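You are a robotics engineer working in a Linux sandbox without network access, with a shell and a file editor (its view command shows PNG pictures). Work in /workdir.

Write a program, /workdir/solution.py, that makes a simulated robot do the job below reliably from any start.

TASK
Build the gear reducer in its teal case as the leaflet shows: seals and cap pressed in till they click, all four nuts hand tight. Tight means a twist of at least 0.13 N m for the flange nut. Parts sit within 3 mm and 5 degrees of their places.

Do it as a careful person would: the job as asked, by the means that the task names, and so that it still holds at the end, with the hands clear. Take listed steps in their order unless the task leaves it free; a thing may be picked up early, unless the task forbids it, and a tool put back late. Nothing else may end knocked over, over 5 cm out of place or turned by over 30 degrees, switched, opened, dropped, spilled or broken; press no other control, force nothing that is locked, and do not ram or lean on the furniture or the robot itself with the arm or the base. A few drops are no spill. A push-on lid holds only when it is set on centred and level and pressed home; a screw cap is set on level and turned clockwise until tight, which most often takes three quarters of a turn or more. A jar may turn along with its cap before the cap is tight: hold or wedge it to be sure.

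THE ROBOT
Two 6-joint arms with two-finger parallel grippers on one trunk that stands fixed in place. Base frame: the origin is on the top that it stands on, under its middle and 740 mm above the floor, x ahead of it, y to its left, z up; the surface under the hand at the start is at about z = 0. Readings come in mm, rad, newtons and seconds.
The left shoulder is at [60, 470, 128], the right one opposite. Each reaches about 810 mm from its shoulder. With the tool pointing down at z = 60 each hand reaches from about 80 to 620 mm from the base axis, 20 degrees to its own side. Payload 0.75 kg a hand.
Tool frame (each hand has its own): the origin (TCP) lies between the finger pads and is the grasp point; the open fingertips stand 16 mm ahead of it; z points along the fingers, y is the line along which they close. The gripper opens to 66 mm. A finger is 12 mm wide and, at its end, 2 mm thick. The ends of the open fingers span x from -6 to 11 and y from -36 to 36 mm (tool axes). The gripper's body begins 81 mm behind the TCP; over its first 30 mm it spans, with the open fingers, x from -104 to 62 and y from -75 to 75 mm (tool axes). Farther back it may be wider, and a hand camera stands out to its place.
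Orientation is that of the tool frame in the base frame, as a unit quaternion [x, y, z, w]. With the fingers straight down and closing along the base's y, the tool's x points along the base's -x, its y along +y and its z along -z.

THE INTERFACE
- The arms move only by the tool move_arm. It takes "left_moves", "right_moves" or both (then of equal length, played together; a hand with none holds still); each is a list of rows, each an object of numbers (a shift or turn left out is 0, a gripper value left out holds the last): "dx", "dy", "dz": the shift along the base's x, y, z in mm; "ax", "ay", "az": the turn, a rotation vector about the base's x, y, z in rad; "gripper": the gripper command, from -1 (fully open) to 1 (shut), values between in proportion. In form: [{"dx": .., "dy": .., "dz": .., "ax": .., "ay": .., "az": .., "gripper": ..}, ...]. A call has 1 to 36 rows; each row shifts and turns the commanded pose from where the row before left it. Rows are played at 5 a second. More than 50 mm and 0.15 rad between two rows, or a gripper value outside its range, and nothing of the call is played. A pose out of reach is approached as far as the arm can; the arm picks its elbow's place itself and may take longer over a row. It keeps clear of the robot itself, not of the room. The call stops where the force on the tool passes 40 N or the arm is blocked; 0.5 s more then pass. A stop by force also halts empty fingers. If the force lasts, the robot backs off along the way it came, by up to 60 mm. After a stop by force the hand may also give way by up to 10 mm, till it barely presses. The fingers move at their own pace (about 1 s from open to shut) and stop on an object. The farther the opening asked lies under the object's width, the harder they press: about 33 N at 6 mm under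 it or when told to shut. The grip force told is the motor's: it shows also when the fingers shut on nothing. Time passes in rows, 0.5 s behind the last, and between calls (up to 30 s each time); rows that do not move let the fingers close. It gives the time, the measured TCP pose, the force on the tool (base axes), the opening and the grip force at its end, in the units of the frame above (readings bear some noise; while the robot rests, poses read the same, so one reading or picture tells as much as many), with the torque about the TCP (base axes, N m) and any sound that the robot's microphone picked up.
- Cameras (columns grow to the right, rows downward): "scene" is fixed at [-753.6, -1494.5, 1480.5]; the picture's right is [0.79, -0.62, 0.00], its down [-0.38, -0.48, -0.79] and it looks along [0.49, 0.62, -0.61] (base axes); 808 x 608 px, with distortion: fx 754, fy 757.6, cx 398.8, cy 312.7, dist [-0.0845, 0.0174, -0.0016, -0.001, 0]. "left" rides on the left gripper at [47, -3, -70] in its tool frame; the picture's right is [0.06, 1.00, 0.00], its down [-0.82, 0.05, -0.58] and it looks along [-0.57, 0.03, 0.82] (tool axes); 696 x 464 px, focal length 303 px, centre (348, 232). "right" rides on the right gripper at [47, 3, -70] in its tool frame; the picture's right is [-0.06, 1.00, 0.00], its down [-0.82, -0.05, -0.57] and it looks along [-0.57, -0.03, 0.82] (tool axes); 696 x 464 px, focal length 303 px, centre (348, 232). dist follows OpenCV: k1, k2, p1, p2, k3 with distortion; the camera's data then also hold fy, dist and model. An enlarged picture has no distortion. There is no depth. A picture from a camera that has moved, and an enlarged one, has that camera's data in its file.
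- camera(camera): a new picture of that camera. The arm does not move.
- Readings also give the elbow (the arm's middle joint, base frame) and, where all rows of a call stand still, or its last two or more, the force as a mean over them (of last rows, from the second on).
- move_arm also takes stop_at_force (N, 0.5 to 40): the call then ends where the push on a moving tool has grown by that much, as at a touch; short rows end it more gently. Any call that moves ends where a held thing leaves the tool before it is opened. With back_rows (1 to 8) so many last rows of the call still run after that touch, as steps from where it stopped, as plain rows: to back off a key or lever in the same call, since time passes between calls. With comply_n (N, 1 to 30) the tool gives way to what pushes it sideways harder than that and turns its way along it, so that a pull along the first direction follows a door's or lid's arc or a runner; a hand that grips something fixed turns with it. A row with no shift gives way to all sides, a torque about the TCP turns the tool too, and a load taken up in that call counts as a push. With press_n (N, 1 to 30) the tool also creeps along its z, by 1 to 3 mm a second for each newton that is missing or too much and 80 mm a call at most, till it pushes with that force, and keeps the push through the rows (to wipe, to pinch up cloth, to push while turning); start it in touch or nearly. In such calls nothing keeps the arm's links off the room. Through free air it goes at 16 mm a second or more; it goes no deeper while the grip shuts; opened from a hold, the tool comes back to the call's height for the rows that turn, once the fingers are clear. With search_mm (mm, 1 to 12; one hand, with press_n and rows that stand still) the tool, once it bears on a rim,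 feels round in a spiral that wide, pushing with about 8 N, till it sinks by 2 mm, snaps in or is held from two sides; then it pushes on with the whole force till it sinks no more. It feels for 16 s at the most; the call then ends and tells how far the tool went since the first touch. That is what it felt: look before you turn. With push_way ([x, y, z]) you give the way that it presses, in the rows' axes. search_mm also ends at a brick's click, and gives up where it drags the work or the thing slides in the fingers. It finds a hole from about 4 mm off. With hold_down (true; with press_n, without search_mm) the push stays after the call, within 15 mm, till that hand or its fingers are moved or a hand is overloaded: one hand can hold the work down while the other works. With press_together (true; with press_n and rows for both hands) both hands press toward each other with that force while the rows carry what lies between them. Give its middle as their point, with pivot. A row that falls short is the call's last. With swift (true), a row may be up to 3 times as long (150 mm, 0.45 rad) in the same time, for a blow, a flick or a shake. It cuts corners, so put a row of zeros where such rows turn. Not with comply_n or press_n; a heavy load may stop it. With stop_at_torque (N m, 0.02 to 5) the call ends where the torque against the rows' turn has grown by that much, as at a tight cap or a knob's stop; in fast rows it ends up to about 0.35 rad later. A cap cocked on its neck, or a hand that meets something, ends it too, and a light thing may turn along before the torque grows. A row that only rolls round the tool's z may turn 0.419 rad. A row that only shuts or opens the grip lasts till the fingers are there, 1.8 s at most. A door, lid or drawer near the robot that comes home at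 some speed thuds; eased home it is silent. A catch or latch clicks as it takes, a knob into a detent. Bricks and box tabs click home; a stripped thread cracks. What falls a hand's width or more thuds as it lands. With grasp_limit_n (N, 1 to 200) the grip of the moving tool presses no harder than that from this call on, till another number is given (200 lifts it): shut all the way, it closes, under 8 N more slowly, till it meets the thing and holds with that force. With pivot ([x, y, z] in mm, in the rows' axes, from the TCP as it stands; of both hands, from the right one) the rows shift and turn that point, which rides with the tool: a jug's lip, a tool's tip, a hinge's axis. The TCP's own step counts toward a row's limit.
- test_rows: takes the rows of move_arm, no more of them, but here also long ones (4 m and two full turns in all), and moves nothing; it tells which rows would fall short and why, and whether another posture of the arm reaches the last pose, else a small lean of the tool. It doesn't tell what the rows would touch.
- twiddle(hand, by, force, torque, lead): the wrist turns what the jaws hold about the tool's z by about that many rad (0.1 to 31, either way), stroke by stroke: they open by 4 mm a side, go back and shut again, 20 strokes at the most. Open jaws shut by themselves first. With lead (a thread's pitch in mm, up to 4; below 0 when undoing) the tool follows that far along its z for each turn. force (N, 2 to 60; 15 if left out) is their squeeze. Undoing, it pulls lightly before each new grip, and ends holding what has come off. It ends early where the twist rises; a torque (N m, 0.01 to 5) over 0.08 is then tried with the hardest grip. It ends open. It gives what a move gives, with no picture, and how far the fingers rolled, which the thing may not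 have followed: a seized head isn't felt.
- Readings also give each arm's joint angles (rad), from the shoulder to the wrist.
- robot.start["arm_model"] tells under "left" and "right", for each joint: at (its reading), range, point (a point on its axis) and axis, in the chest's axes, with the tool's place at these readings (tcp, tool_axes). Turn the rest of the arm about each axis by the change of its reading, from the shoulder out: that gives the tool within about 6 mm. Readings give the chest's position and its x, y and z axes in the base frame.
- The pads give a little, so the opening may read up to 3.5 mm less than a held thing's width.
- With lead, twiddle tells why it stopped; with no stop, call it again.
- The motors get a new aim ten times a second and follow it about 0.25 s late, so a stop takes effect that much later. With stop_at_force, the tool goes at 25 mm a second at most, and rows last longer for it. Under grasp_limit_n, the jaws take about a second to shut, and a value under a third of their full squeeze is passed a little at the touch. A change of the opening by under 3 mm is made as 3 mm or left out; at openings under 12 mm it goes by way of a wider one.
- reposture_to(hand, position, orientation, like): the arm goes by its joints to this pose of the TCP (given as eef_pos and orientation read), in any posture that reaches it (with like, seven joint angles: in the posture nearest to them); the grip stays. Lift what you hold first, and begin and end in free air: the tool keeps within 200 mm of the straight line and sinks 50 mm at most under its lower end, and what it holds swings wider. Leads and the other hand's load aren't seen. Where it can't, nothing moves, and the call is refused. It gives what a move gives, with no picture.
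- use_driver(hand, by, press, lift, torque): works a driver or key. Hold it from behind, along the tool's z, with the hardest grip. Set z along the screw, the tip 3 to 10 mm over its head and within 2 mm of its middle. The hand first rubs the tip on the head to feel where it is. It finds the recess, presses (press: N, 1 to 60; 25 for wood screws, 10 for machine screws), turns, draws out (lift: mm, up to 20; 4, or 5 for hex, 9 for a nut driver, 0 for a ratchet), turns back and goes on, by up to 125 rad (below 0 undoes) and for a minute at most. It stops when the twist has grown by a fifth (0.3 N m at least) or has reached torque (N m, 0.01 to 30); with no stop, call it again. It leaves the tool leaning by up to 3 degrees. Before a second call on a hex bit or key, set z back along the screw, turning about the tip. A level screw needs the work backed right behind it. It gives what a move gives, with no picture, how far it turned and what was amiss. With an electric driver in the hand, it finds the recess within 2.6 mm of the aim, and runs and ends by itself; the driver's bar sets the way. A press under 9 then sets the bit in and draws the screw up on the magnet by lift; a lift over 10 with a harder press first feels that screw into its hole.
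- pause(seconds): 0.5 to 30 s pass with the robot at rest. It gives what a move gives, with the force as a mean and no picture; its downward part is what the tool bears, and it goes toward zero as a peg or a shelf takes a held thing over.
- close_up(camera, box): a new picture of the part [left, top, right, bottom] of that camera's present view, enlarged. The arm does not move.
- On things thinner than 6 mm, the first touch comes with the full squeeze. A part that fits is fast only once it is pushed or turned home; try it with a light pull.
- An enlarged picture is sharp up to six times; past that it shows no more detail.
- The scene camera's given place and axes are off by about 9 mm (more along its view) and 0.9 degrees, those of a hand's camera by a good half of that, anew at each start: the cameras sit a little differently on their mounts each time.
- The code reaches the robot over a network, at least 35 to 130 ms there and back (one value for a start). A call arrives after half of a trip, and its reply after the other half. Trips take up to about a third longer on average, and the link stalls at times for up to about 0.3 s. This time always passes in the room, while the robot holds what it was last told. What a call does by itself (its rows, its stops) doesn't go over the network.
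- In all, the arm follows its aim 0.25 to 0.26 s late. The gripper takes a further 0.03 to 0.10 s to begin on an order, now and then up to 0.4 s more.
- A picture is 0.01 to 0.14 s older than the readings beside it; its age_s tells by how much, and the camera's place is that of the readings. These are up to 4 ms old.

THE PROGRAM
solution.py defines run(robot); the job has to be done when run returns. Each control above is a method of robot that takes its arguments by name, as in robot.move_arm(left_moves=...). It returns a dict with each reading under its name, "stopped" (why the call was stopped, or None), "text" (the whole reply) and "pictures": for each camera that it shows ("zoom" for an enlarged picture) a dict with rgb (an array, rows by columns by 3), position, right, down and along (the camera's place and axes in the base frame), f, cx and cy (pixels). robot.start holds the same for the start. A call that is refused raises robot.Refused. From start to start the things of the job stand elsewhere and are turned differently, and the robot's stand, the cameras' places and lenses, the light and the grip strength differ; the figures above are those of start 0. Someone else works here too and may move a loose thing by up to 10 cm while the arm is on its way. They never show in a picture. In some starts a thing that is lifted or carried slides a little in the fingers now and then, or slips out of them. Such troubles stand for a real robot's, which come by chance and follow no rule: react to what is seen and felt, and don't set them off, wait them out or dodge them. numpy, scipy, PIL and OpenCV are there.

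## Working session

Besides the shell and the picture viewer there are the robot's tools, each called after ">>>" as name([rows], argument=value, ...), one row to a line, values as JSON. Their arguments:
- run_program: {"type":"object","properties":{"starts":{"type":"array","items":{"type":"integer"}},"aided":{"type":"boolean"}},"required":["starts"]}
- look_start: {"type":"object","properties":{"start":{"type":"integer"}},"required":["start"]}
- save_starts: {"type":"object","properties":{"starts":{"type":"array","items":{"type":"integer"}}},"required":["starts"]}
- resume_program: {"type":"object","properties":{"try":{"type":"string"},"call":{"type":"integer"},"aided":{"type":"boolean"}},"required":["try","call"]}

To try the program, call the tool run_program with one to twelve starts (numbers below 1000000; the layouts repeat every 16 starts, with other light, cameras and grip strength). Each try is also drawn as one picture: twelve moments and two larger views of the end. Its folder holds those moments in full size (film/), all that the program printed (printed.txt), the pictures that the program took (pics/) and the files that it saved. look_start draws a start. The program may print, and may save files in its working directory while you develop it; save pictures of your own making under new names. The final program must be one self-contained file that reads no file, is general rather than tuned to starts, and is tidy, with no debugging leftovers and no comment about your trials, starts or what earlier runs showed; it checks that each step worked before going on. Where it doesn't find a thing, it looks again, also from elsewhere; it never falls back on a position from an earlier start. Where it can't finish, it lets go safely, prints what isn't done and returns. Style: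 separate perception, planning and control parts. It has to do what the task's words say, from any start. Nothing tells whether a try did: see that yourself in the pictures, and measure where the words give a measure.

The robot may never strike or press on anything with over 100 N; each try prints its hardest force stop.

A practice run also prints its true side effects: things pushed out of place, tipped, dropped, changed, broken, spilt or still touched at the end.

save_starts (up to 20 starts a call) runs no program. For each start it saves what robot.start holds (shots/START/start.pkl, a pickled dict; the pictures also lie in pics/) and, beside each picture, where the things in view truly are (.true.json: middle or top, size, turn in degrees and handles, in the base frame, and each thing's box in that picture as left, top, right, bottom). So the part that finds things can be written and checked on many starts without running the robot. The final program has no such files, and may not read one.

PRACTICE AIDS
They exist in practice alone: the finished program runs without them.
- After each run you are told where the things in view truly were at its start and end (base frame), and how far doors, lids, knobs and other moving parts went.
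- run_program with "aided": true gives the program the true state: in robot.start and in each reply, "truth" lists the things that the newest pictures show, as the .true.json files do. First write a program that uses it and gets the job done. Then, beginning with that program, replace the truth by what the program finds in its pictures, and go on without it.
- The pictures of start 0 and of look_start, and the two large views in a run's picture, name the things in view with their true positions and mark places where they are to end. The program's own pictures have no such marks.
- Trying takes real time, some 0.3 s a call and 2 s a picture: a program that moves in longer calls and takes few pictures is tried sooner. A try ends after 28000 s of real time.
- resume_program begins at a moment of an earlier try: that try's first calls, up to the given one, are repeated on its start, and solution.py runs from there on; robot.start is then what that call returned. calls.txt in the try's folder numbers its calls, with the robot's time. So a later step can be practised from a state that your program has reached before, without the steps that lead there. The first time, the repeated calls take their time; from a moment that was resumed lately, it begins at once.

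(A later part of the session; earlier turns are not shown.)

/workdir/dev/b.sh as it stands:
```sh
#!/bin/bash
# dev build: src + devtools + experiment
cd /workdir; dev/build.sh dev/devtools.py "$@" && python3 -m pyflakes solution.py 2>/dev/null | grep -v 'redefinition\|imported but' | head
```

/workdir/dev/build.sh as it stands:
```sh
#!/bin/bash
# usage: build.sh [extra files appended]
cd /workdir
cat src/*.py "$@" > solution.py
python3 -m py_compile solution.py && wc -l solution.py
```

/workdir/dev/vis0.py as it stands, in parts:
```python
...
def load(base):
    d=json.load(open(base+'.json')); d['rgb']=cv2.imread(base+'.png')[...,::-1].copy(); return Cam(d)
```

```bash
cd /workdir; python - <<'E'
import pickle
D=pickle.load(open('dev/bench_27.pkl','rb'))
for n,F in D['loose']: print(n,F[:3,3].round(),F[2,2].round(2))
E
cat /tmp/p1.txt | tail -3; cat src/g_survey.py src/g_scene.py
```

```text
cover [469. 265.  -0.] 1.0
gasket [299. 358.  10.] 1.0
wheel [265. 167.   1.] 1.0
cap [ 152. -183.    0.] 1.0
large bearing [ 343. -326.   -1.] 1.0
large bearing [ 213. -391.   -1.] 1.0
small bearing [  91. -254.   -1.] 1.0
small bearing [ 312. -215.   -1.] 1.0
small bearing [ 268. -131.   -1.] 1.0
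small bearing [248.  52.  -1.] 1.0
large seal [ 165. -294.   -1.] 1.0
small seal [ 121. -112.   -1.] 1.0
layshaft [ 435. -437.   -0.] 1.0
input pinion [ 418. -247.   -1.] 1.0
sleeve [102.  12.  -0.] 1.0
nut [227. -72.  -0.] 1.0
nut [218.  -7.  -0.] 1.0
nut [168.  24.  -0.] 1.0
nut [518. -34.  -0.] 1.0
small bea:l l0 m24 toll6 16s; layshaft:r l45 m23; small bea:r RELAY[516.   4.]->[240.  10.] l28 m0 toll6 32s
== 20 [417. -10.]
small bea:l l0 m27 toll6 17s; hollow sh:l l24 m26; wheel:l l28 m20; sleeve:l RELAY[517.  37.]->[240.  10.] l12 m5 r-10 toll6 24s; nut:r RELAY[535. -41.]->[240. -20.] l16 m-13 r5 toll7 15s

# ======================================================================================
# PERCEPTION: finding the things on the bench
# ======================================================================================


DOUBTFUL, CERTAIN = 0.3, 0.7
# The plainest things are looked for first: the places that they take are closed to the others.
SEARCH_ORDER = [COVER, GASKET, WHEEL, CAP, LARGE_BEARING, SMALL_BEARING, LARGE_SEAL, SMALL_SEAL,
                LAYSHAFT, HOLLOW_SHAFT, PINION, SLEEVE, NUT]


def ramp(values, zero, one):
    return np.clip((values - zero) / (one - zero), 0, 1)


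def colour_maps(view):
    """How much each pixel of a view is of each colour, from 0 to 255."""
    tint = tints(view)
    light, red, yellow = np.moveaxis(tint, -1, 0)
    rough = cv2.GaussianBlur(abs(tint - cv2.GaussianBlur(tint, (0, 0), 3)).sum(-1), (0, 0), 2.5)
    maps = {"table": ramp(abs(red - 0.135), 0.09, 0.05) * ramp(abs(yellow - 0.335), 0.14, 0.08)
            * ramp(light, -0.9, -0.6) * ramp(rough, 0.16, 0.08),
            "red": cv2.dilate(ramp(red, 0.28, 0.45), np.ones((5, 5))),
            "green": cv2.dilate(ramp(red, -0.05, -0.18) * ramp(yellow, 0.25, 0.38), np.ones((5, 5))),
            "grey": cv2.dilate(ramp(yellow, 0.26, 0.16) * ramp(abs(red - 0.04), 0.14, 0.08) * ramp(light, -1.1, -0.7), np.ones((3, 3))),
            "yellow": ramp(yellow, 0.65, 0.85),
            "bronze": ramp(yellow, 0.38, 0.5) * ramp(red, -0.05, 0.05) * ramp(light, -0.8, -0.5),
            "teal": ramp(red, -0.15, -0.3) * ramp(yellow, 0.25, 0.1),
            "black": ramp(light, -0.6, -0.9) * ramp(yellow, 0.28, 0.2),
            "dim": ramp(light, -0.35, -0.75),
            "pale": ramp(yellow, 0.29, 0.23) * ramp(abs(red - 0.05), 0.08, 0.05) * ramp(light, -0.35, -0.15),
            "rough": ramp(rough, 0.07, 0.2)}
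    return {name: cv2.pyrDown((255 * values).astype(np.uint8)) for name, values in maps.items()}


class Chart:
    """The bench as seen from straight above, put together from many views, for any height."""
    CORNER, CELL, SHAPE = np.array([0.0, -620.0]), 2.0, (620, 370)

    def __init__(self, views):
        self.views, self.layers = views, {}
        self.colours = [colour_maps(view) for view in views]
        self.weights = []
        for view in views:
            pixels = np.stack(np.meshgrid(*(np.arange(0, size, 2) for size in view.hidden.shape[::-1])), -1)
            self.weights.append((view.shows(pixels) * np.maximum(-unit(view.ray(pixels))[..., 2], 0) ** 10).astype(np.float32))

    def place(self, cell):
        return np.r_[self.CORNER + self.CELL * np.asarray(cell), 0]

    def layer(self, colour, z):
        """How much of a colour lies on the level z. A half stands for what no view shows."""
        z = 8 * round(z / 8)
        if (colour, z) not in self.layers:
            total, weight = np.full(self.SHAPE, 0.0005, np.float32), np.full(self.SHAPE, 0.001, np.float32)
            for view, colours, weights in zip(self.views, self.colours, self.weights):
                lens = np.array([[view.f, 0, view.centre[0]], [0, view.f, view.centre[1]], [0, 0, 2]])
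                warp = lens @ view.pose[:3, :3].T @ np.c_[self.CELL * X, self.CELL * Y, self.place((0, 0)) + z * Z - view.eye]
                both = cv2.warpPerspective(np.dstack([weights * colours[colour] / 255, weights]), warp, self.SHAPE[::-1],
                                           flags=cv2.INTER_LINEAR | cv2.WARP_INVERSE_MAP)
                total, weight = total + both[..., 0], weight + both[..., 1]
            self.layers[colour, z] = (255 * total / weight).astype(np.uint8)
        return self.layers[colour, z]

    def match(self, swatches):
        """How well swatches fit at each cell, from 0 to 1."""
        score = 1.0
        for colour, points in swatches:
            total = np.zeros(self.SHAPE, np.float32)
            for point in points:
                slide = np.float32([[1, 0, -round(point[0] / self.CELL)], [0, 1, -round(point[1] / self.CELL)]])
                total += cv2.warpAffine(self.layer(colour.split()[-1], point[2]), slide, self.SHAPE[::-1],
                                        flags=cv2.INTER_NEAREST, borderValue=128)
            share = total / (255 * len(points))
            score = score * (0.05 + 0.95 * (1 - share if colour.startswith("not") else share))
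        return score ** (1 / len(swatches))

    def bare_spots(self):
        """A grid of places, each with the radius of the bare table round it."""
        bare = cv2.medianBlur(self.layer("table", 0), 7) > 140
        radius = cv2.distanceTransform(bare.astype(np.uint8), cv2.DIST_L2, 3) * self.CELL
        return [(self.place((column, row)), float(radius[row, column]))
                for row in range(0, self.SHAPE[0], 15) for column in range(0, self.SHAPE[1], 15)]

    def proposals(self, part, tilt):
        """The places where a part's colours fit best, as (score, pose)."""
        swatches = fallen_swatches(part) if tilt else part.swatches
        spins = np.arange(0, 360, 12) if tilt else np.arange(0, 360 / part.fold, 6) if part.fold in (1, 2) else [0]
        best, best_spin = np.zeros(self.SHAPE, np.float32), np.zeros(self.SHAPE)
        for spin in rad(spins):
            score = self.match([(colour, carry(part.resting(tilt, spin), points)) for colour, points in swatches])
            best_spin[score > best], best = spin, np.maximum(best, score)
        rows, columns = np.nonzero((best >= cv2.dilate(best, np.ones((15, 15)))) & (best > 0.5))
        order = np.argsort(-best[rows, columns])
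        return [(float(best[row, column]), shifted(part.resting(tilt, best_spin[row, column]), self.place((column, row))))
                for row, column in zip(rows[order], columns[order])]


def fallen_swatches(part):
    """A shaft that lies on its side covers the table along its axis and leaves it bare beside it."""
    heights = np.linspace(4, part.height - 4, 12)
    radii = [max(tube.outer for tube in part.pieces if tube.low - 3 <= z <= tube.high + 3) for z in heights]
    sides = np.array([[0, side * radius, z] for z, radius in zip(heights, radii) for side in (1, -1)])
    return [("not table", np.vstack([heights[:, None] * Z, sides * (1, 0.7, 1)])), ("rough", sides * (1, 0.9, 1)),
            ("not rough", np.array([-14 * Z, (part.height + 14) * Z])), ("table", sides[::2] + 12 * Y), ("table", sides[1::2] - 12 * Y)]


def clearest_views(views, bench, item):
    """The views that show most of a thing, and from nearest above."""
    def worth(view):
        points = item.hull[::3]
        shown = view.shows(view.project(points)) & ~bench.covers(points, view.eye)
        return (shown.mean() > 0.6) * shown.mean() ** 3 * view.f / length(item.place - view.eye) * unit(view.eye - item.place)[2] ** 2

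    ranked = sorted(((worth(view), index) for index, view in enumerate(views)), reverse=True)
    return [views[index] for value, index in ranked[:3] if value > 0.4 * ranked[0][0] > 0]


def confirm(views, bench, item):
    """Fits a thing's edges where it is thought to be. Gives how well they agree and its pose."""
    fits = [measure_on_table(view, item, 6) for view in clearest_views(views, bench, item)]
    if not fits:
        return 0.0, item.pose
    return np.mean([fit.share for fit in fits]), max(fits, key=lambda fit: fit.matched).pose


def find(chart, bench, part, within_reach_of):
    """The likeliest free place of a part, or None. Its colours propose places and its edges confirm one."""
    def candidates(tilt):
        for score, frame in chart.proposals(part, tilt):
            for ground in bench.grounds(part, frame):
                item = Item(part, raised(frame, ground))
                if min(length((item.place - shoulder)[:2]) for shoulder in within_reach_of) < 660 and bench.has_room_for(item):
                    yield score, item

    best, best_belief = None, DOUBTFUL
    for tilt in (0, *part.tumbles):
        for score, item in islice(candidates(tilt), 14):
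            if best_belief > min(CERTAIN, score):
                break
            share, item.pose = confirm(chart.views, bench, item)
            item.why = (score, share)
            if score * share > best_belief:
                best, best_belief = item, score * share
    return best


def take_stock(views, bench, wanted, shoulders):
    """Finds the wanted parts on the table anew, and the first time also the things that they must not be confused with."""
    chart = Chart(views)
    bench.loose, bench.bare_spots = [], chart.bare_spots()
    for part in (RACK, LEAFLET):
        if not any(item.part is part for item in bench.fixtures):
            bench.fixtures += [Item(part, frame) for _, frame in chart.proposals(part, 0)[:1]]
    for part in SEARCH_ORDER:
        for _ in range(wanted.count(part)):
            item = find(chart, bench, part, shoulders)
            if item is None:
                break
            bench.loose.append(item)
            if part is GASKET and item.place[2] > TRAY.height / 2:
                bench.fixtures = [other for other in bench.fixtures if other.part is not TRAY]
                bench.fixtures.append(Item(TRAY, raised(item.pose, -item.place[2])))

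# ======================================================================================
# PERCEPTION: colours and the case
# ======================================================================================

TABLE_TINT = np.float32([0.13, 0.33])


def tints(view):
    """A view's cues with the table's brightness taken as 0 and the colour cast taken out."""
    sample = view.cues[::4, ::4][view.hidden[::4, ::4] == 0]
    table = TABLE_TINT
    for width in (0.2, 0.1, 0.07):
        near = sample[(abs(sample[:, 1:] - table) < width).all(1) & (sample[:, 0] > 4.0)]
        if len(near) < 50:
            return view.cues - np.float32([4.9, 0, 0])
        table = np.median(near[:, 1:], axis=0)
    return view.cues - np.float32(np.r_[np.median(near[:, 0]), table - TABLE_TINT])


def blobs(mask):
    """The pixels of each connected patch of a mask, the largest first."""
    count, labels, stats, _ = cv2.connectedComponentsWithStats(mask.astype(np.uint8))
    order = 1 + np.argsort(-stats[1:, cv2.CC_STAT_AREA])
    return [np.argwhere(labels == label)[:, ::-1].astype(float) for label in order[:30]]


def spot_case(views):
    """Roughly where the case stands: its floor is the largest reddish patch."""
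    best, best_area = None, 1500.0
    for view in views:
        tint = tints(view)
        for pixels in blobs((tint[..., 1] > 0.42) & (tint[..., 2] < 0.45) & (view.hidden == 0))[:1]:
            points = view.on_level(pixels, FLOOR)
            area = (view.depth(points) ** 3).sum() / view.f ** 2 / (view.eye[2] - FLOOR)
            if area > best_area:
                best, best_area = points.mean(0) * (1, 1, 0), area
    return best


def search_case(view, rough, spins, reach):
    """Fits the empty case in a view whose camera may be some degrees off."""
    starts = []
    for spin in spins:
        frame = best_shifts(view, empty_case, spun(rough, spin), reach, 3)[0]
        starts.append(fit_shape(view, empty_case, frame, spread(10, 3, spin=8), [7, 6, 4, 3]))
    frame = max(starts, key=lambda fit: fit.matched).pose
    tilts = [nudged(frame, np.r_[0, 0, 0, tilt]) for tilt in 0.06 * np.array([0 * X, X, -X, Y, -Y])]
    fits = [fit_shape(view, empty_case, best_shifts(view, empty_case, tilted, 8, 2)[0], spread(10, 3), [5, 4, 3, 2, 1.5, 1, 1])
            for tilted in tilts]
    return max(fits, key=lambda fit: fit.matched)


def fit_fingers(view, reach):
    """Finds the hand's own fingers in its picture, as a pose of the tool."""
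    def shape(_eye):
        return finger_outline(view.opening)

    view.hidden[:] = 0
    starts = [best_shifts(view, shape, shifted(view.tool, depth * view.pose[:3, 2]), reach, 1)[0]
              for depth in np.linspace(-reach, reach, 1 + 2 * (reach // 4))]
    fits = [fit_shape(view, shape, start, spread(6, 0.4), [4, 3, 2, 1, 0.5, 0.5], faint=0.15) for start in starts]
    return max(fits, key=lambda fit: fit.matched)


# ======================================================================================
# PERCEPTION: measuring parts
# ======================================================================================


def best_spin(view, shape, frame, period, count):
    """Turns a shape about its axis to where its edges match best."""
    def score(turned):
        outline = seen_outline(view, shape, turned)
        return edge_score(view, outline, *view.normals(outline), 1.5) if len(outline) > 8 else -1

    return max((spun(frame, angle) for angle in (np.arange(count) / count - 0.5) * period), key=score)


def fit_part(view, part, shape, guess, prior, reaches, start):
    """Fits a part. One with teeth or flats is turned to them first, and once more when its place is better known."""
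    if part.fold < 2:
        return fit_shape(view, shape, guess, prior, reaches, start)
    fits = []
    for _ in range(2):
        start = best_spin(view, shape, start, 2 * np.pi / part.fold, 10)
        fits.append(fit_shape(view, shape, spun(guess, heading((inverse(guess) @ start)[:3, 0])), prior, reaches, start))
        start = fits[-1].pose
        if fits[-1].share > 0.8:
            break
    return max(fits, key=lambda fit: fit.matched)


def measure_on_table(view, item, reach):
    """Fits a part that stands within reach of where it is thought to be."""
    part, fits = item.part, []
    middle = carry(item.pose, 0.6 * part.height * Z)
    for frame in best_shifts(view, part, item.pose, reach, max(0.8, reach / 14), 3):
        seen = view.on_level(view.project(middle + frame[:3, 3] - item.place), middle[2])
        frame = shifted(item.pose, seen - middle)
        reaches = (2.5, *part.reaches) if part.fold == 1 or not item.upright else part.reaches
        fits.append(fit_part(view, part, part, frame, spread(3, 0.3, 1.5, 5), reaches, frame))
    best = max(fits, key=lambda fit: fit.matched)
    if part is WHEEL:
        best.pose = turned_to_keyway(view, best.pose)
    return best


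def measure_in_hand(view, part, expected, askew):
    """Fits a held part. The pads let it slide along them and pitch, but hardly anything else unless it was taken askew."""
    axes, pads = np.kron(np.eye(2), view.tool[:3, :3]), carry(view.tool, [PAD, 0, TIP - 3])
    prior = np.diag(np.r_[2.5, 0.6, 2.5, rad([6.0 if askew else 1.0, 3.0, 12.0 if part is NUT else 2.0])] ** 2)
    lever = moved_origin(expected[:3, 3] - pads)
    prior = lever @ axes @ prior @ axes.T @ lever.T
    reaches = (3, 2, *part.reaches) if part.fold == 1 else part.reaches
    fits = [fit_shape(view, part, expected, prior, reaches, start)
            for start in [expected] + best_shifts(view, part, expected, 7, 0.7, 2)]
    for pitch in rad([5, -5, 10, -10, 16, -16, 23, -23]):
        if max(fit.share for fit in fits) < 0.6:
            start = best_shifts(view, part, turned_about(expected, pads, pitch * view.tool[:3, 1]), 9, 0.7)[0]
            fits.append(fit_shape(view, part, start, prior, reaches))
    return max(fits, key=lambda fit: fit.matched)


def leaning_poses(view, part, shape, seat, count):
    """The poses at which the edges of a part that leans on its seat match best."""
    outline = shape(carry(inverse(seat), view.eye))
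    outline = outline[::max(1, len(outline) // 120)]
    pitch, pivots = (0.035, [0]) if part.height > 30 else (0.08, [0, part.height])
    slopes = np.arange(-0.4, 0.41, pitch)
    frames = [raised(turned_about(seat, carry(seat, pivot * Z), [x, y, 0]), height)
              for x in slopes for y in slopes if np.hypot(x, y) < 0.41 for pivot in pivots for height in (0, 3, 6, 9, 12)]
    pixels, normals = (np.array(column) for column in zip(*(view.normals(outline.placed(frame)) for frame in frames)))
    scores = edge_score(view, outline, pixels, normals, 0.8 * view.f / view.depth(seat[:3, 3]))
    return [frames[index] for index in np.argsort(-scores)[:count]]


def measure_on_case(view, part, shape, seat, highest):
    """Fits a part that has been set on its seat. It may stand too high, lean or lie off centre."""
    def guesses():
        yield from ((raised(seat, height), 0.7) for height in np.arange(0, highest + 4, 3.5))
        yield from ((frame, 1.5) for frame in leaning_poses(view, part, shape, seat, 8))
        yield from ((frame, 1.5) for frame in best_shifts(view, shape, raised(seat, highest), 12, 1, 3))

    fits = []
    for guess, doubt in guesses():
        start = best_shifts(view, shape, guess, 2 * doubt, 0.4 * doubt)[0]
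        fits.append(fit_part(view, part, shape, guess, spread(doubt, 6, 4, 4), part.reaches, start))
        if fits[-1].share > part.plain + (0.22 if part.fold or part.height > 15 else 0.3):
            break
    return max(fits, key=lambda fit: fit.share * np.sqrt(fit.matched))


def measure_key(view, shaft):
    """How clearly the hollow shaft's key shows, and the shaft's pose with its x through the key."""
    frame = fit_shape(view, HOLLOW_SHAFT, shaft, spread(1.5, 0.5, 1, 0.01), HOLLOW_SHAFT.reaches).pose
    angles = heading(carry(inverse(frame), view.eye)) + rad(np.arange(-52, 52.1, 0.5))
    scores = mark_scores(view, KEY, [spun(frame, angle) for angle in angles])
    return scores.max(), spun(shaft, angles[scores.argmax()])


def turned_to_keyway(view, wheel):
    """The wheel's pose turned tooth by tooth until its x lies in the keyway, if that shows clearly."""
    frames = [spun(wheel, tooth * 2 * np.pi / WHEEL.fold) for tooth in range(WHEEL.fold)]
    scores = mark_scores(view, KEYWAY, frames)
    return frames[scores.argmax()] if scores.max() > 1.3 * np.sort(scores)[-4] else wheel


def measure_assembly(view, bench):
    """Where the case appears to be from the arm's present posture."""
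    shape = bench.assembly(view.eye)
    lever = moved_origin(bench.case.place - view.tool[:3, 3])
    prior = lever @ spread(1.5, 0.3) @ lever.T
    return fit_shape(view, shape, bench.case.pose, prior, [3, 2, 1.5, 1, 0.7, 0.7])
```

```bash
cd /workdir; echo "STOP = 'nut 1'" > dev/short.py; dev/b.sh dev/short.py; tail -3 solution.py; df -h /workdir | tail -1; du -sh runs
```

```text
2776 solution.py
    pickle.dump((job.cell.calibration.state, job.cell.calibration.covariance, job.cell.calibration.rough_case), open('cal.pkl', 'wb'))
    job.stand_clear()
STOP = 'nut 1'
/dev/vda        252G  9.7G   72G  12% /
8.1G	runs
```

>>> run_program(starts=[36,46,47,48,49,50,51,53,54,56], aided=true)

```text
start 36: the program ran to its end; ended at 876 s after 640 calls; force stops 0; side effects: none; picture: runs/048_start36/film.png
truly, at the start (base frame, mm): small ball bearing middle [229.0, -134.0, 6.0], turned 152.0 degrees; small ball bearing middle [243.0, -62.0, 6.0], turned 88.0 degrees; large ball bearing middle [261.0, -449.0, 6.0], turned -11.0 degrees; small ball bearing middle [149.0, 0.0, 6.0], turned 113.0 degrees; small ball bearing middle [410.0, -272.0, 6.0], turned 167.0 degrees; large ball bearing middle [111.0, -259.0, 6.0], turned -94.0 degrees; hollow output shaft middle [518.0, 91.0, 44.0], turned -137.0 degrees; input pinion shaft middle [291.0, -352.0, 52.0], turned 99.0 degrees; layshaft gear middle [544.0, -324.0, 34.0], turned 106.0 degrees; bronze output wheel middle [308.0, 139.0, 13.0], turned -82.0 degrees; spacer sleeve middle [511.0, 34.0, 8.0], turned 14.0 degrees; green gasket middle [305.0, 344.0, 11.0], turned -90.0 degrees; gear case cover middle [475.0, 251.0, 12.0], turned -90.0 degrees; small oil seal middle [213.0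, -300.0, 4.0], turned 24.0 degrees; blind cap middle [283.0, -204.0, 4.0], turned -25.0 degrees; large oil seal middle [337.0, -281.0, 4.0], turned -85.0 degrees
truly, at the end (base frame, mm): small ball bearing middle [410.0, -12.0, 81.0], turned 142.0 degrees; large ball bearing middle [410.0, -70.0, 82.0], turned 31.0 degrees; hollow output shaft middle [410.0, -70.0, 62.0], turned -156.0 degrees; input pinion shaft middle [410.0, 36.0, 70.0], turned 127.0 degrees; layshaft gear middle [410.0, -12.0, 52.0], turned 148.0 degrees; green gasket middle [411.0, -24.0, 69.0], turned -90.0 degrees; gear case cover middle [410.0, -24.0, 81.0], turned -90.0 degrees; small oil seal middle [410.0, 36.0, 91.0], turned 25.0 degrees; blind cap middle [410.0, -12.0, 91.0], turned -26.0 degrees; large oil seal middle [410.0, -70.0, 92.0], turned -63.0 degrees; flange nut middle [148.0, 184.0, 6.0], turned -58.0 degrees; flange nut middle [159.0, 97.0, 6.0], turned -145.0 degrees; flange nut middle [528.0, -46.0, 6.0], turned 75.0 degrees; flange nut middle [306.0, 14.0, 6.0], turned 179.0 degrees; torch middle [670.0, 420.0, 22.0], turned -65.0 degrees
Stopped: dev stop nut 1

start 46: the program ran to its end; ended at 1097 s after 842 calls; force stops 0; side effects: none; picture: runs/048_start46/film.png
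truly, at the start (base frame, mm): small ball bearing middle [183.0, -428.0, 6.0], turned -13.0 degrees; small ball bearing middle [159.0, -217.0, 6.0], turned 14.0 degrees; large ball bearing middle [151.0, -148.0, 6.0], turned -61.0 degrees; small ball bearing middle [239.0, -128.0, 6.0], turned 121.0 degrees; small ball bearing middle [276.0, -286.0, 6.0], turned 2.0 degrees; large ball bearing middle [356.0, -237.0, 6.0], turned -146.0 degrees; hollow output shaft middle [66.0, -224.0, 44.0], turned 117.0 degrees; input pinion shaft middle [271.0, -208.0, 52.0], turned -92.0 degrees; layshaft gear middle [582.0, -330.0, 34.0], turned -22.0 degrees; bronze output wheel middle [203.0, 144.0, 13.0], turned -91.0 degrees; spacer sleeve middle [80.0, 23.0, 8.0], turned 158.0 degrees; green gasket middle [255.0, 344.0, 11.0], turned -90.0 degrees; gear case cover middle [425.0, 251.0, 12.0], turned -90.0 degrees; small oil seal middle [345.0, -343.0, 4.0], turned 78.0 degrees; blind cap middle [354.0, -422.0, 4.0], turned 130.0 degrees; large oil seal middle [63.0, -331.0, 4.0], turned 89.0 degrees
truly, at the end (base frame, mm): large ball bearing middle [360.0, -70.0, 82.0], turned -80.0 degrees; small ball bearing middle [360.0, -11.0, 81.0], turned 158.0 degrees; hollow output shaft middle [360.0, -70.0, 62.0], turned 94.0 degrees; input pinion shaft middle [360.0, 36.0, 70.0], turned -81.0 degrees; layshaft gear middle [360.0, -11.0, 52.0], turned 33.0 degrees; green gasket middle [360.0, -24.0, 69.0], turned -90.0 degrees; gear case cover middle [360.0, -23.0, 81.0], turned -90.0 degrees; small oil seal middle [360.0, 37.0, 91.0], turned 119.0 degrees; blind cap middle [360.0, -11.0, 91.0], turned -179.0 degrees; large oil seal middle [360.0, -69.0, 92.0], turned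 107.0 degrees; flange nut middle [458.0, 72.0, 6.0], turned 176.0 degrees; flange nut middle [226.0, -12.0, 6.0], turned 60.0 degrees; flange nut middle [291.0, 176.0, 6.0], turned -51.0 degrees; flange nut middle [147.0, -80.0, 6.0], turned 103.0 degrees; torch middle [620.0, 420.0, 22.0], turned -65.0 degrees
pinion's bearing in the case: the small bearing is not where it was
wheel: the wheel does not enter its place
Stopped: dev stop nut 1

start 47: the program ran to its end; ended at 1031 s after 754 calls; force stops 0; side effects: none; picture: runs/048_start47/film.png
truly, at the start (base frame, mm): small ball bearing middle [183.0, -83.0, 6.0], turned -151.0 degrees; small ball bearing middle [267.0, -201.0, 6.0], turned -72.0 degrees; large ball bearing middle [62.0, -137.0, 6.0], turned 52.0 degrees; small ball bearing middle [363.0, -268.0, 6.0], turned -11.0 degrees; small ball bearing middle [258.0, -408.0, 6.0], turned -158.0 degrees; large ball bearing middle [188.0, -284.0, 6.0], turned -82.0 degrees; hollow output shaft middle [356.0, -378.0, 44.0], turned 175.0 degrees; input pinion shaft middle [182.0, -196.0, 52.0], turned 4.0 degrees; layshaft gear middle [608.0, -395.0, 34.0], turned 37.0 degrees; bronze output wheel middle [232.0, 208.0, 13.0], turned -163.0 degrees; spacer sleeve middle [197.0, 20.0, 8.0], turned 23.0 degrees; green gasket middle [251.0, 395.0, 11.0], turned -91.0 degrees; gear case cover middle [421.0, 305.0, 12.0], turned -90.0 degrees; small oil seal middle [330.0, -201.0, 4.0], turned 76.0 degrees; blind cap middle [111.0, -27.0, 4.0], turned -43.0 degrees; large oil seal middle [552.0, -280.0, 4.0], turned -162.0 degrees
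truly, at the end (base frame, mm): large ball bearing middle [360.0, -20.0, 82.0], turned 20.0 degrees; hollow output shaft middle [360.0, -20.0, 62.0], turned -144.0 degrees; input pinion shaft middle [360.0, 86.0, 70.0], turned 5.0 degrees; green gasket middle [360.0, 26.0, 69.0], turned -90.0 degrees; gear case cover middle [360.0, 26.0, 81.0], turned -90.0 degrees; small oil seal middle [360.0, 86.0, 91.0], turned 79.0 degrees; blind cap middle [361.0, 38.0, 91.0], turned -23.0 degrees; large oil seal middle [361.0, -20.0, 92.0], turned -122.0 degrees; flange nut middle [471.0, 87.0, 6.0], turned -68.0 degrees; flange nut middle [480.0, -11.0, 6.0], turned -3.0 degrees; flange nut middle [195.0, -147.0, 6.0], turned 76.0 degrees; flange nut middle [151.0, 81.0, 6.0], turned 177.0 degrees; torch middle [620.0, 470.0, 22.0], turned -65.0 degrees
Stopped: dev stop nut 1

start 48: the program ran to its end; ended at 900 s after 681 calls; force stops 0; side effects: none; picture: runs/048_start48/film.png
truly, at the start (base frame, mm): small ball bearing middle [320.0, -500.0, 6.0], turned 29.0 degrees; small ball bearing middle [129.0, -61.0, 6.0], turned 150.0 degrees; large ball bearing middle [55.0, -235.0, 6.0], turned 141.0 degrees; small ball bearing middle [335.0, -432.0, 6.0], turned 107.0 degrees; small ball bearing middle [477.0, -429.0, 6.0], turned -178.0 degrees; large ball bearing middle [297.0, -250.0, 6.0], turned 170.0 degrees; hollow output shaft middle [386.0, -248.0, 44.0], turned -135.0 degrees; input pinion shaft middle [422.0, -361.0, 52.0], turned 72.0 degrees; layshaft gear middle [606.0, -290.0, 34.0], turned -9.0 degrees; bronze output wheel middle [259.0, 91.0, 13.0], turned 167.0 degrees; spacer sleeve middle [314.0, 197.0, 8.0],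 turned -45.0 degrees; green gasket middle [305.0, 344.0, 11.0], turned -90.0 degrees; gear case cover middle [475.0, 251.0, 12.0], turned -90.0 degrees; small oil seal middle [233.0, -8.0, 4.0], turned 39.0 degrees; blind cap middle [387.0, -166.0, 4.0], turned -168.0 degrees; large oil seal middle [331.0, -339.0, 4.0], turned -169.0 degrees
truly, at the end (base frame, mm): small ball bearing middle [410.0, -12.0, 81.0], turned 142.0 degrees; large ball bearing middle [410.0, -70.0, 82.0], turned 180.0 degrees; hollow output shaft middle [410.0, -70.0, 62.0], turned -116.0 degrees; input pinion shaft middle [410.0, 36.0, 70.0], turned 126.0 degrees; layshaft gear middle [410.0, -12.0, 52.0], turned -41.0 degrees; green gasket middle [410.0, -24.0, 69.0], turned -90.0 degrees; gear case cover middle [410.0, -24.0, 81.0], turned -90.0 degrees; small oil seal middle [410.0, 36.0, 91.0], turned 63.0 degrees; blind cap middle [410.0, -12.0, 92.0], turned 152.0 degrees; large oil seal middle [410.0, -70.0, 92.0], turned -150.0 degrees; flange nut middle [166.0, 133.0, 6.0], turned -29.0 degrees; flange nut middle [281.0, -120.0, 6.0], turned 102.0 degrees; flange nut middle [229.0, -266.0, 6.0], turned -108.0 degrees; torch middle [670.0, 420.0, 22.0], turned -65.0 degrees
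Stopped: dev stop nut 1

start 49: the program ran to its end; ended at 1046 s after 829 calls; force stops 0; side effects: none; picture: runs/048_start49/film.png
truly, at the start (base frame, mm): small ball bearing middle [218.0, -321.0, 6.0], turned -48.0 degrees; small ball bearing middle [91.0, -186.0, 6.0], turned 10.0 degrees; large ball bearing middle [189.0, -414.0, 6.0], turned -106.0 degrees; small ball bearing middle [231.0, 17.0, 6.0], turned -39.0 degrees; small ball bearing middle [77.0, -124.0, 6.0], turned -49.0 degrees; large ball bearing middle [297.0, -187.0, 6.0], turned 86.0 degrees; hollow output shaft middle [264.0, -429.0, 44.0], turned 69.0 degrees; input pinion shaft middle [577.0, -307.0, 52.0], turned 108.0 degrees; layshaft gear middle [415.0, -478.0, 34.0], turned 163.0 degrees; bronze output wheel middle [181.0, 151.0, 13.0], turned -154.0 degrees; spacer sleeve middle [231.0, -53.0, 8.0], turned -171.0 degrees; green gasket middle [305.0, 344.0, 11.0], turned -90.0 degrees; gear case cover middle [475.0, 251.0, 12.0], turned -90.0 degrees; small oil seal middle [299.0, -252.0, 4.0], turned -109.0 degrees; blind cap middle [393.0, -191.0, 4.0], turned 27.0 degrees; large oil seal middle [417.0, -311.0, 4.0], turned 18.0 degrees
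truly, at the end (base frame, mm): large ball bearing middle [410.0, -70.0, 82.0], turned 11.0 degrees; small ball bearing middle [410.0, -12.0, 81.0], turned -88.0 degrees; hollow output shaft middle [410.0, -70.0, 62.0], turned 109.0 degrees; input pinion shaft middle [410.0, 36.0, 70.0], turned 158.0 degrees; layshaft gear middle [410.0, -12.0, 52.0], turned -118.0 degrees; green gasket middle [411.0, -24.0, 69.0], turned -90.0 degrees; gear case cover middle [410.0, -24.0, 81.0], turned -90.0 degrees; small oil seal middle [410.0, 36.0, 91.0], turned -97.0 degrees; blind cap middle [410.0, -12.0, 91.0], turned 38.0 degrees; large oil seal middle [410.0, -70.0, 92.0], turned 47.0 degrees; flange nut middle [107.0, 3.0, 6.0], turned 139.0 degrees; flange nut middle [372.0, 160.0, 6.0], turned 93.0 degrees; flange nut middle [172.0, -97.0, 6.0], turned -131.0 degrees; flange nut middle [221.0, -159.0, 6.0], turned -178.0 degrees; torch middle [670.0, 420.0, 22.0], turned -65.0 degrees
sleeve: the right hand has lost its part
large bearing in the cover: the right hand has lost its part
layshaft's bearing in the cover: the right hand has lost its part
Stopped: dev stop nut 1

start 50: the program ran to its end; ended at 913 s after 675 calls; force stops 0; side effects: none; picture: runs/048_start50/film.png
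truly, at the start (base frame, mm): small ball bearing middle [137.0, -189.0, 6.0], turned 155.0 degrees; small ball bearing middle [226.0, -287.0, 6.0], turned -13.0 degrees; large ball bearing middle [181.0, -402.0, 6.0], turned 165.0 degrees; small ball bearing middle [257.0, -216.0, 6.0], turned 110.0 degrees; small ball bearing middle [318.0, -273.0, 6.0], turned -172.0 degrees; large ball bearing middle [399.0, -486.0, 6.0], turned 179.0 degrees; hollow output shaft middle [354.0, -198.0, 44.0], turned -2.0 degrees; input pinion shaft middle [277.0, -434.0, 52.0], turned -87.0 degrees; layshaft gear middle [552.0, -464.0, 34.0], turned -164.0 degrees; bronze output wheel middle [164.0, 93.0, 13.0], turned 161.0 degrees; spacer sleeve middle [471.0, 48.0, 8.0], turned 33.0 degrees; green gasket middle [255.0, 344.0, 11.0], turned -90.0 degrees; gear case cover middle [425.0, 251.0, 12.0], turned -90.0 degrees; small oil seal middle [63.0, -225.0, 4.0], turned -101.0 degrees; blind cap middle [261.0, -374.0, 4.0], turned 61.0 degrees; large oil seal middle [388.0, -365.0, 4.0], turned 33.0 degrees
truly, at the end (base frame, mm): large ball bearing middle [360.0, -70.0, 82.0], turned 125.0 degrees; small ball bearing middle [360.0, -12.0, 81.0], turned 120.0 degrees; hollow output shaft middle [360.0, -70.0, 62.0], turned 9.0 degrees; input pinion shaft middle [360.0, 36.0, 70.0], turned -41.0 degrees; layshaft gear middle [360.0, -12.0, 52.0], turned -98.0 degrees; green gasket middle [360.0, -24.0, 69.0], turned -90.0 degrees; gear case cover middle [360.0, -24.0, 81.0], turned -90.0 degrees; small oil seal middle [360.0, 36.0, 91.0], turned -129.0 degrees; blind cap middle [360.0, -12.0, 91.0], turned 93.0 degrees; large oil seal middle [360.0, -70.0, 92.0],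 turned 73.0 degrees; flange nut middle [248.0, -129.0, 6.0], turned -121.0 degrees; flange nut middle [469.0, -104.0, 6.0], turned -26.0 degrees; flange nut middle [247.0, 2.0, 6.0], turned -168.0 degrees; flange nut middle [179.0, -111.0, 6.0], turned -67.0 degrees; torch middle [620.0, 420.0, 22.0], turned -65.0 degrees
Stopped: dev stop nut 1

start 51: the program ran to its end; ended at 1019 s after 733 calls; force stops 0; side effects: none; picture: runs/048_start51/film.png
truly, at the start (base frame, mm): small ball bearing middle [328.0, -431.0, 6.0], turned 147.0 degrees; small ball bearing middle [115.0, -114.0, 6.0], turned -51.0 degrees; large ball bearing middle [47.0, -289.0, 6.0], turned 162.0 degrees; small ball bearing middle [517.0, 3.0, 6.0], turned 107.0 degrees; small ball bearing middle [341.0, -357.0, 6.0], turned 142.0 degrees; large ball bearing middle [221.0, -136.0, 6.0], turned -152.0 degrees; hollow output shaft middle [313.0, -121.0, 44.0], turned -134.0 degrees; input pinion shaft middle [250.0, -347.0, 52.0], turned -72.0 degrees; layshaft gear middle [564.0, -378.0, 27.0], turned -90.0 degrees; bronze output wheel middle [173.0, 72.0, 13.0], turned -171.0 degrees; spacer sleeve middle [406.0, -180.0, 8.0], turned 13.0 degrees; green gasket middle [305.0, 344.0, 11.0], turned -90.0 degrees; gear case cover middle [475.0, 251.0, 12.0], turned -90.0 degrees; small oil seal middle [287.0, -207.0, 4.0], turned -83.0 degrees; blind cap middle [507.0, -468.0, 4.0], turned 171.0 degrees; large oil seal middle [409.0, -448.0, 4.0], turned 58.0 degrees
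truly, at the end (base frame, mm): small ball bearing middle [410.0, -12.0, 81.0], turned -172.0 degrees; large ball bearing middle [410.0, -70.0, 82.0], turned 125.0 degrees; hollow output shaft middle [410.0, -70.0, 62.0], turned -136.0 degrees; input pinion shaft middle [410.0, 36.0, 70.0], turned -30.0 degrees; layshaft gear middle [410.0, -12.0, 52.0], turned -71.0 degrees; green gasket middle [410.0, -24.0, 69.0], turned -90.0 degrees; gear case cover middle [410.0, -24.0, 81.0], turned -90.0 degrees; small oil seal middle [410.0, 36.0, 91.0], turned -69.0 degrees; blind cap middle [410.0, -12.0, 91.0], turned -141.0 degrees; large oil seal middle [411.0, -70.0, 92.0], turned 107.0 degrees; flange nut middle [67.0, 166.0, 6.0], turned 111.0 degrees; flange nut middle [254.0, 204.0, 6.0], turned -22.0 degrees; flange nut middle [177.0, 236.0, 6.0], turned -38.0 degrees; flange nut middle [452.0, -236.0, 6.0], turned 106.0 degrees; torch middle [670.0, 420.0, 22.0], turned -65.0 degrees
Stopped: dev stop nut 1

start 53: the program ran to its end; ended at 71 s after 67 calls; force stops 0; side effects: none; picture: runs/048_start53/film.png
truly, at the start (base frame, mm): small ball bearing middle [185.0, 124.0, 6.0], turned -140.0 degrees; small ball bearing middle [342.0, -331.0, 6.0], turned 61.0 degrees; large ball bearing middle [128.0, -32.0, 6.0], turned -26.0 degrees; small ball bearing middle [373.0, -261.0, 6.0], turned 59.0 degrees; small ball bearing middle [385.0, -431.0, 6.0], turned -101.0 degrees; large ball bearing middle [75.0, -295.0, 6.0], turned 103.0 degrees; hollow output shaft middle [178.0, -179.0, 44.0], turned -14.0 degrees; input pinion shaft middle [498.0, -226.0, 52.0], turned -35.0 degrees; layshaft gear middle [565.0, -369.0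, 34.0], turned -169.0 degrees; bronze output wheel middle [91.0, 248.0, 13.0], turned 86.0 degrees; spacer sleeve middle [250.0, 167.0, 8.0], turned 62.0 degrees; green gasket middle [255.0, 394.0, 11.0], turned -90.0 degrees; gear case cover middle [425.0, 301.0, 12.0], turned -90.0 degrees; small oil seal middle [300.0, -238.0, 4.0], turned -160.0 degrees; blind cap middle [95.0, -125.0, 4.0], turned 90.0 degrees; flange nut middle [474.0, 8.0, 6.0], turned 86.0 degrees
truly, at the end (base frame, mm): small ball bearing middle [185.0, 124.0, 6.0], turned -140.0 degrees; small ball bearing middle [342.0, -331.0, 6.0], turned 61.0 degrees; large ball bearing middle [128.0, -32.0, 6.0], turned -26.0 degrees; small ball bearing middle [373.0, -261.0, 6.0], turned 59.0 degrees; small ball bearing middle [385.0, -431.0, 6.0], turned -101.0 degrees; large ball bearing middle [75.0, -295.0, 6.0], turned 103.0 degrees; hollow output shaft middle [178.0, -179.0, 44.0], turned -14.0 degrees; input pinion shaft middle [498.0, -226.0, 52.0], turned -35.0 degrees; layshaft gear middle [565.0, -369.0, 34.0], turned -169.0 degrees; bronze output wheel middle [91.0, 248.0, 13.0], turned 86.0 degrees; spacer sleeve middle [250.0, 167.0, 8.0], turned 62.0 degrees; green gasket middle [255.0, 394.0, 11.0], turned -90.0 degrees; gear case cover middle [425.0, 301.0, 12.0], turned -90.0 degrees; small oil seal middle [300.0, -238.0, 4.0], turned -160.0 degrees; blind cap middle [95.0, -125.0, 4.0], turned 90.0 degrees; flange nut middle [474.0, 8.0, 6.0], turned 86.0 degrees
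Stopped: the right camera does not find the case large bearing in the case

start 54: the program ran to its end; ended at 1155 s after 651 calls; force stops 0; side effects: none; picture: runs/048_start54/film.png
truly, at the start (base frame, mm): small ball bearing middle [231.0, -432.0, 6.0], turned 165.0 degrees; small ball bearing middle [85.0, -23.0, 6.0], turned -80.0 degrees; large ball bearing middle [220.0, -240.0, 6.0], turned -91.0 degrees; small ball bearing middle [254.0, -308.0, 6.0], turned 39.0 degrees; small ball bearing middle [191.0, -172.0, 6.0], turned 1.0 degrees; large ball bearing middle [376.0, -420.0, 6.0], turned 9.0 degrees; hollow output shaft middle [460.0, -75.0, 44.0], turned 2.0 degrees; input pinion shaft middle [581.0, -266.0, 15.0], turned -90.0 degrees; layshaft gear middle [540.0, -376.0, 34.0], turned -27.0 degrees; bronze output wheel middle [133.0, 160.0, 13.0], turned 5.0 degrees; spacer sleeve middle [225.0, -90.0, 8.0], turned 165.0 degrees; green gasket middle [255.0, 344.0, 11.0], turned -90.0 degrees; gear case cover middle [462.0, 338.0, 12.0], turned -87.0 degrees; small oil seal middle [161.0, -96.0, 4.0], turned 143.0 degrees; blind cap middle [323.0, -336.0, 4.0], turned 108.0 degrees; large oil seal middle [318.0, -221.0, 4.0], turned -38.0 degrees
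truly, at the end (base frame, mm): small ball bearing middle [360.0, 36.0, 23.0], turned -29.0 degrees; large ball bearing middle [360.0, -70.0, 23.0], turned -160.0 degrees; small ball bearing middle [254.0, -308.0, 6.0], turned 39.0 degrees; small ball bearing middle [191.0, -172.0, 6.0], turned 1.0 degrees; large ball bearing middle [376.0, -420.0, 6.0], turned 9.0 degrees; hollow output shaft middle [360.0, -70.0, 62.0], turned 42.0 degrees; input pinion shaft middle [96.0, -185.0, 15.0], turned -48.0 degrees; layshaft gear middle [360.0, -12.0, 52.0], turned 32.0 degrees; bronze output wheel middle [360.0, -70.0, 45.0], turned 42.0 degrees; spacer sleeve middle [360.0, -70.0, 66.0], turned 165.0 degrees; green gasket middle [255.0, 344.0, 11.0], turned -90.0 degrees; gear case cover middle [462.0, 338.0, 12.0], turned -87.0 degrees; small oil seal middle [161.0, -96.0, 4.0], turned 143.0 degrees; blind cap middle [323.0, -336.0, 4.0], turned 108.0 degrees; large oil seal middle [318.0, -221.0, 4.0], turned -38.0 degrees; flange nut middle [236.0, 60.0, 6.0], turned -109.0 degrees
pinion's bearing in the case: the left arm does not get to the small bearing
pinion's bearing in the case: the left arm does not get to the small bearing
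pinion's bearing in the case: the left arm does not get to the small bearing
hollow shaft: the right hand has lost its part
input pinion: the input pinion is not where it was
input pinion: the right arm was stopped on its way
input pinion: the right arm was stopped on its way
input pinion: the right arm was stopped on its way
input pinion: the input pinion is not where it was
input pinion: the right arm was stopped on its way
input pinion: the right arm was stopped on its way
input pinion: the input pinion is not where it was
Stopped: the input pinion could not be fitted input pinion

start 56: the program ran to its end; ended at 786 s after 603 calls; force stops 0; side effects: none; picture: runs/048_start56/film.png
truly, at the start (base frame, mm): small ball bearing middle [165.0, -11.0, 6.0], turned -40.0 degrees; small ball bearing middle [98.0, -147.0, 6.0], turned -32.0 degrees; large ball bearing middle [540.0, -412.0, 6.0], turned -62.0 degrees; small ball bearing middle [92.0, -326.0, 6.0], turned 73.0 degrees; small ball bearing middle [513.0, -149.0, 6.0], turned -35.0 degrees; large ball bearing middle [324.0, -404.0, 6.0], turned 20.0 degrees; hollow output shaft middle [407.0, -468.0, 44.0], turned -108.0 degrees; input pinion shaft middle [456.0, -282.0, 52.0], turned -55.0 degrees; layshaft gear middle [638.0, -332.0, 34.0], turned 23.0 degrees; bronze output wheel middle [258.0, 148.0, 13.0], turned -178.0 degrees; spacer sleeve middle [227.0, -48.0, 8.0], turned 70.0 degrees; green gasket middle [305.0, 344.0, 11.0], turned -90.0 degrees; gear case cover middle [475.0, 251.0, 12.0], turned -90.0 degrees; small oil seal middle [264.0, 24.0, 4.0], turned 40.0 degrees; blind cap middle [264.0, -110.0, 4.0], turned 3.0 degrees; large oil seal middle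 [327.0, -217.0, 4.0], turned 26.0 degrees
truly, at the end (base frame, mm): large ball bearing middle [410.0, -70.0, 82.0], turned 8.0 degrees; small ball bearing middle [410.0, -12.0, 81.0], turned -83.0 degrees; hollow output shaft middle [410.0, -70.0, 62.0], turned -59.0 degrees; input pinion shaft middle [410.0, 36.0, 70.0], turned -24.0 degrees; layshaft gear middle [410.0, -12.0, 52.0], turned 95.0 degrees; green gasket middle [410.0, -24.0, 69.0], turned -90.0 degrees; gear case cover middle [410.0, -24.0, 81.0], turned -90.0 degrees; small oil seal middle [410.0, 36.0, 91.0], turned 51.0 degrees; blind cap middle [410.0, -12.0, 91.0], turned -5.0 degrees; large oil seal middle [410.0, -70.0, 92.0], turned 36.0 degrees; flange nut middle [352.0, 133.0, 6.0], turned -100.0 degrees; flange nut middle [166.0, -150.0, 6.0], turned -41.0 degrees; flange nut middle [221.0, -241.0, 6.0], turned 134.0 degrees; flange nut middle [178.0, 58.0, 6.0], turned 10.0 degrees; torch middle [670.0, 420.0, 22.0], turned -65.0 degrees
Stopped: dev stop nut 1
```

```bash
cd /workdir; cat runs/048_start53/notes.txt | cut -c1-220; cat dev/show.py | head -40; cat dev/n.sh
```

```text
  18   14 c18 p11 fingers left 32 0.95 1 [ 0.77  5.08 -2.11  0.05 -0.02 -0.44]
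  20   15 c20 p12 fingers left 48 0.95 2 [-0.38  0.2   0.32 -0.1  -0.15 -0.29]
  21   16 c22 p13 fingers left 66.0 0.92 3 [-0.51 -0.06  0.65 -0.02 -0.12 -0.08]
  50   36 c49 p30 fingers right 32 0.99 1 [-2.59  2.23 -0.17  0.13  0.02  0.32]
  52   38 c51 p31 fingers right 48 1.0 2 [-0.16 -0.03  0.16  0.18 -0.11  0.14]
  53   39 c53 p32 fingers right 66.0 1.0 3 [-0.26 -0.03  0.56  0.13 -0.15  0.05]
  61   43 c56 p33 case right 0.17 0
  71   48 c58 p34 case right 0.24 0
  79   52 c60 p35 case right 0.18 0
  92   59 c62 p36 case right 0.18 0
 100   64 c64 p37 case right 0.68 1
 104   68 c66 p38 case right 0.71 2
 104   68 c66 p38 GAVE UP Hopeless('the right camera does not find the case')
# usage: show.py run regex(n or tag) cols scale [raw]
exec(open('/workdir/dev/lib.py').read())
import re,os
d,pat,cols=sys.argv[1],sys.argv[2],int(sys.argv[3])
if '-' in pat and pat.replace('-','').replace(',','').isdigit():
    pat='|'.join(str(n) for r in pat.split(',') for n in range(int(r.split('-')[0]),int(r.split('-')[-1])+1))
pat=pat.replace(',','|')
fits={}
if os.path.exists(f'/workdir/runs/{d}/fits.pkl') and len(sys.argv)<6:
    with open(f'/workdir/runs/{d}/fits.pkl','rb') as f:
        while True:
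            try: e=pickle.load(f)
            except EOFError: break
            o=fits.setdefault(e[0],{})
            if e[1] not in o or e[2]>o[e[1]][2]: o[e[1]]=e
ims=[]
for v in load_views(d,lambda e:re.fullmatch(pat,str(e['n'])) or re.fullmatch(pat,e['tag'])):
    im=np.ascontiguousarray(v.rgb[...,::-1]); t=''
    for k,e in enumerate(fits.get(v.e['n'],{}).values()):
        t+=' %.2f'%e[3]
        for u in e[5]: cv2.circle(im,tuple((u*16).astype(int)),18,[(255,0,255),(0,255,255),(0,255,0),(255,255,0)][k%4],-1,cv2.LINE_AA,4)
    ims.append(label(im,f"{v.e['n']} {v.e['tag']}{t}"))
mont(ims,cols,'/workdir/pics/a.png',float(sys.argv[4]) if len(sys.argv)>4 else 1); print(len(ims))
#!/bin/bash
# n.sh run from_regex [lines] : notes from first match
awk -v p="$2" '$0~p{f=1} f' /workdir/runs/$1/notes.txt | head -${3:-60} | sed 's/  */ /g; s/ from plan.*//; s/^ [0-9]* [0-9]* //' | cut -c1-${4:-170}
```

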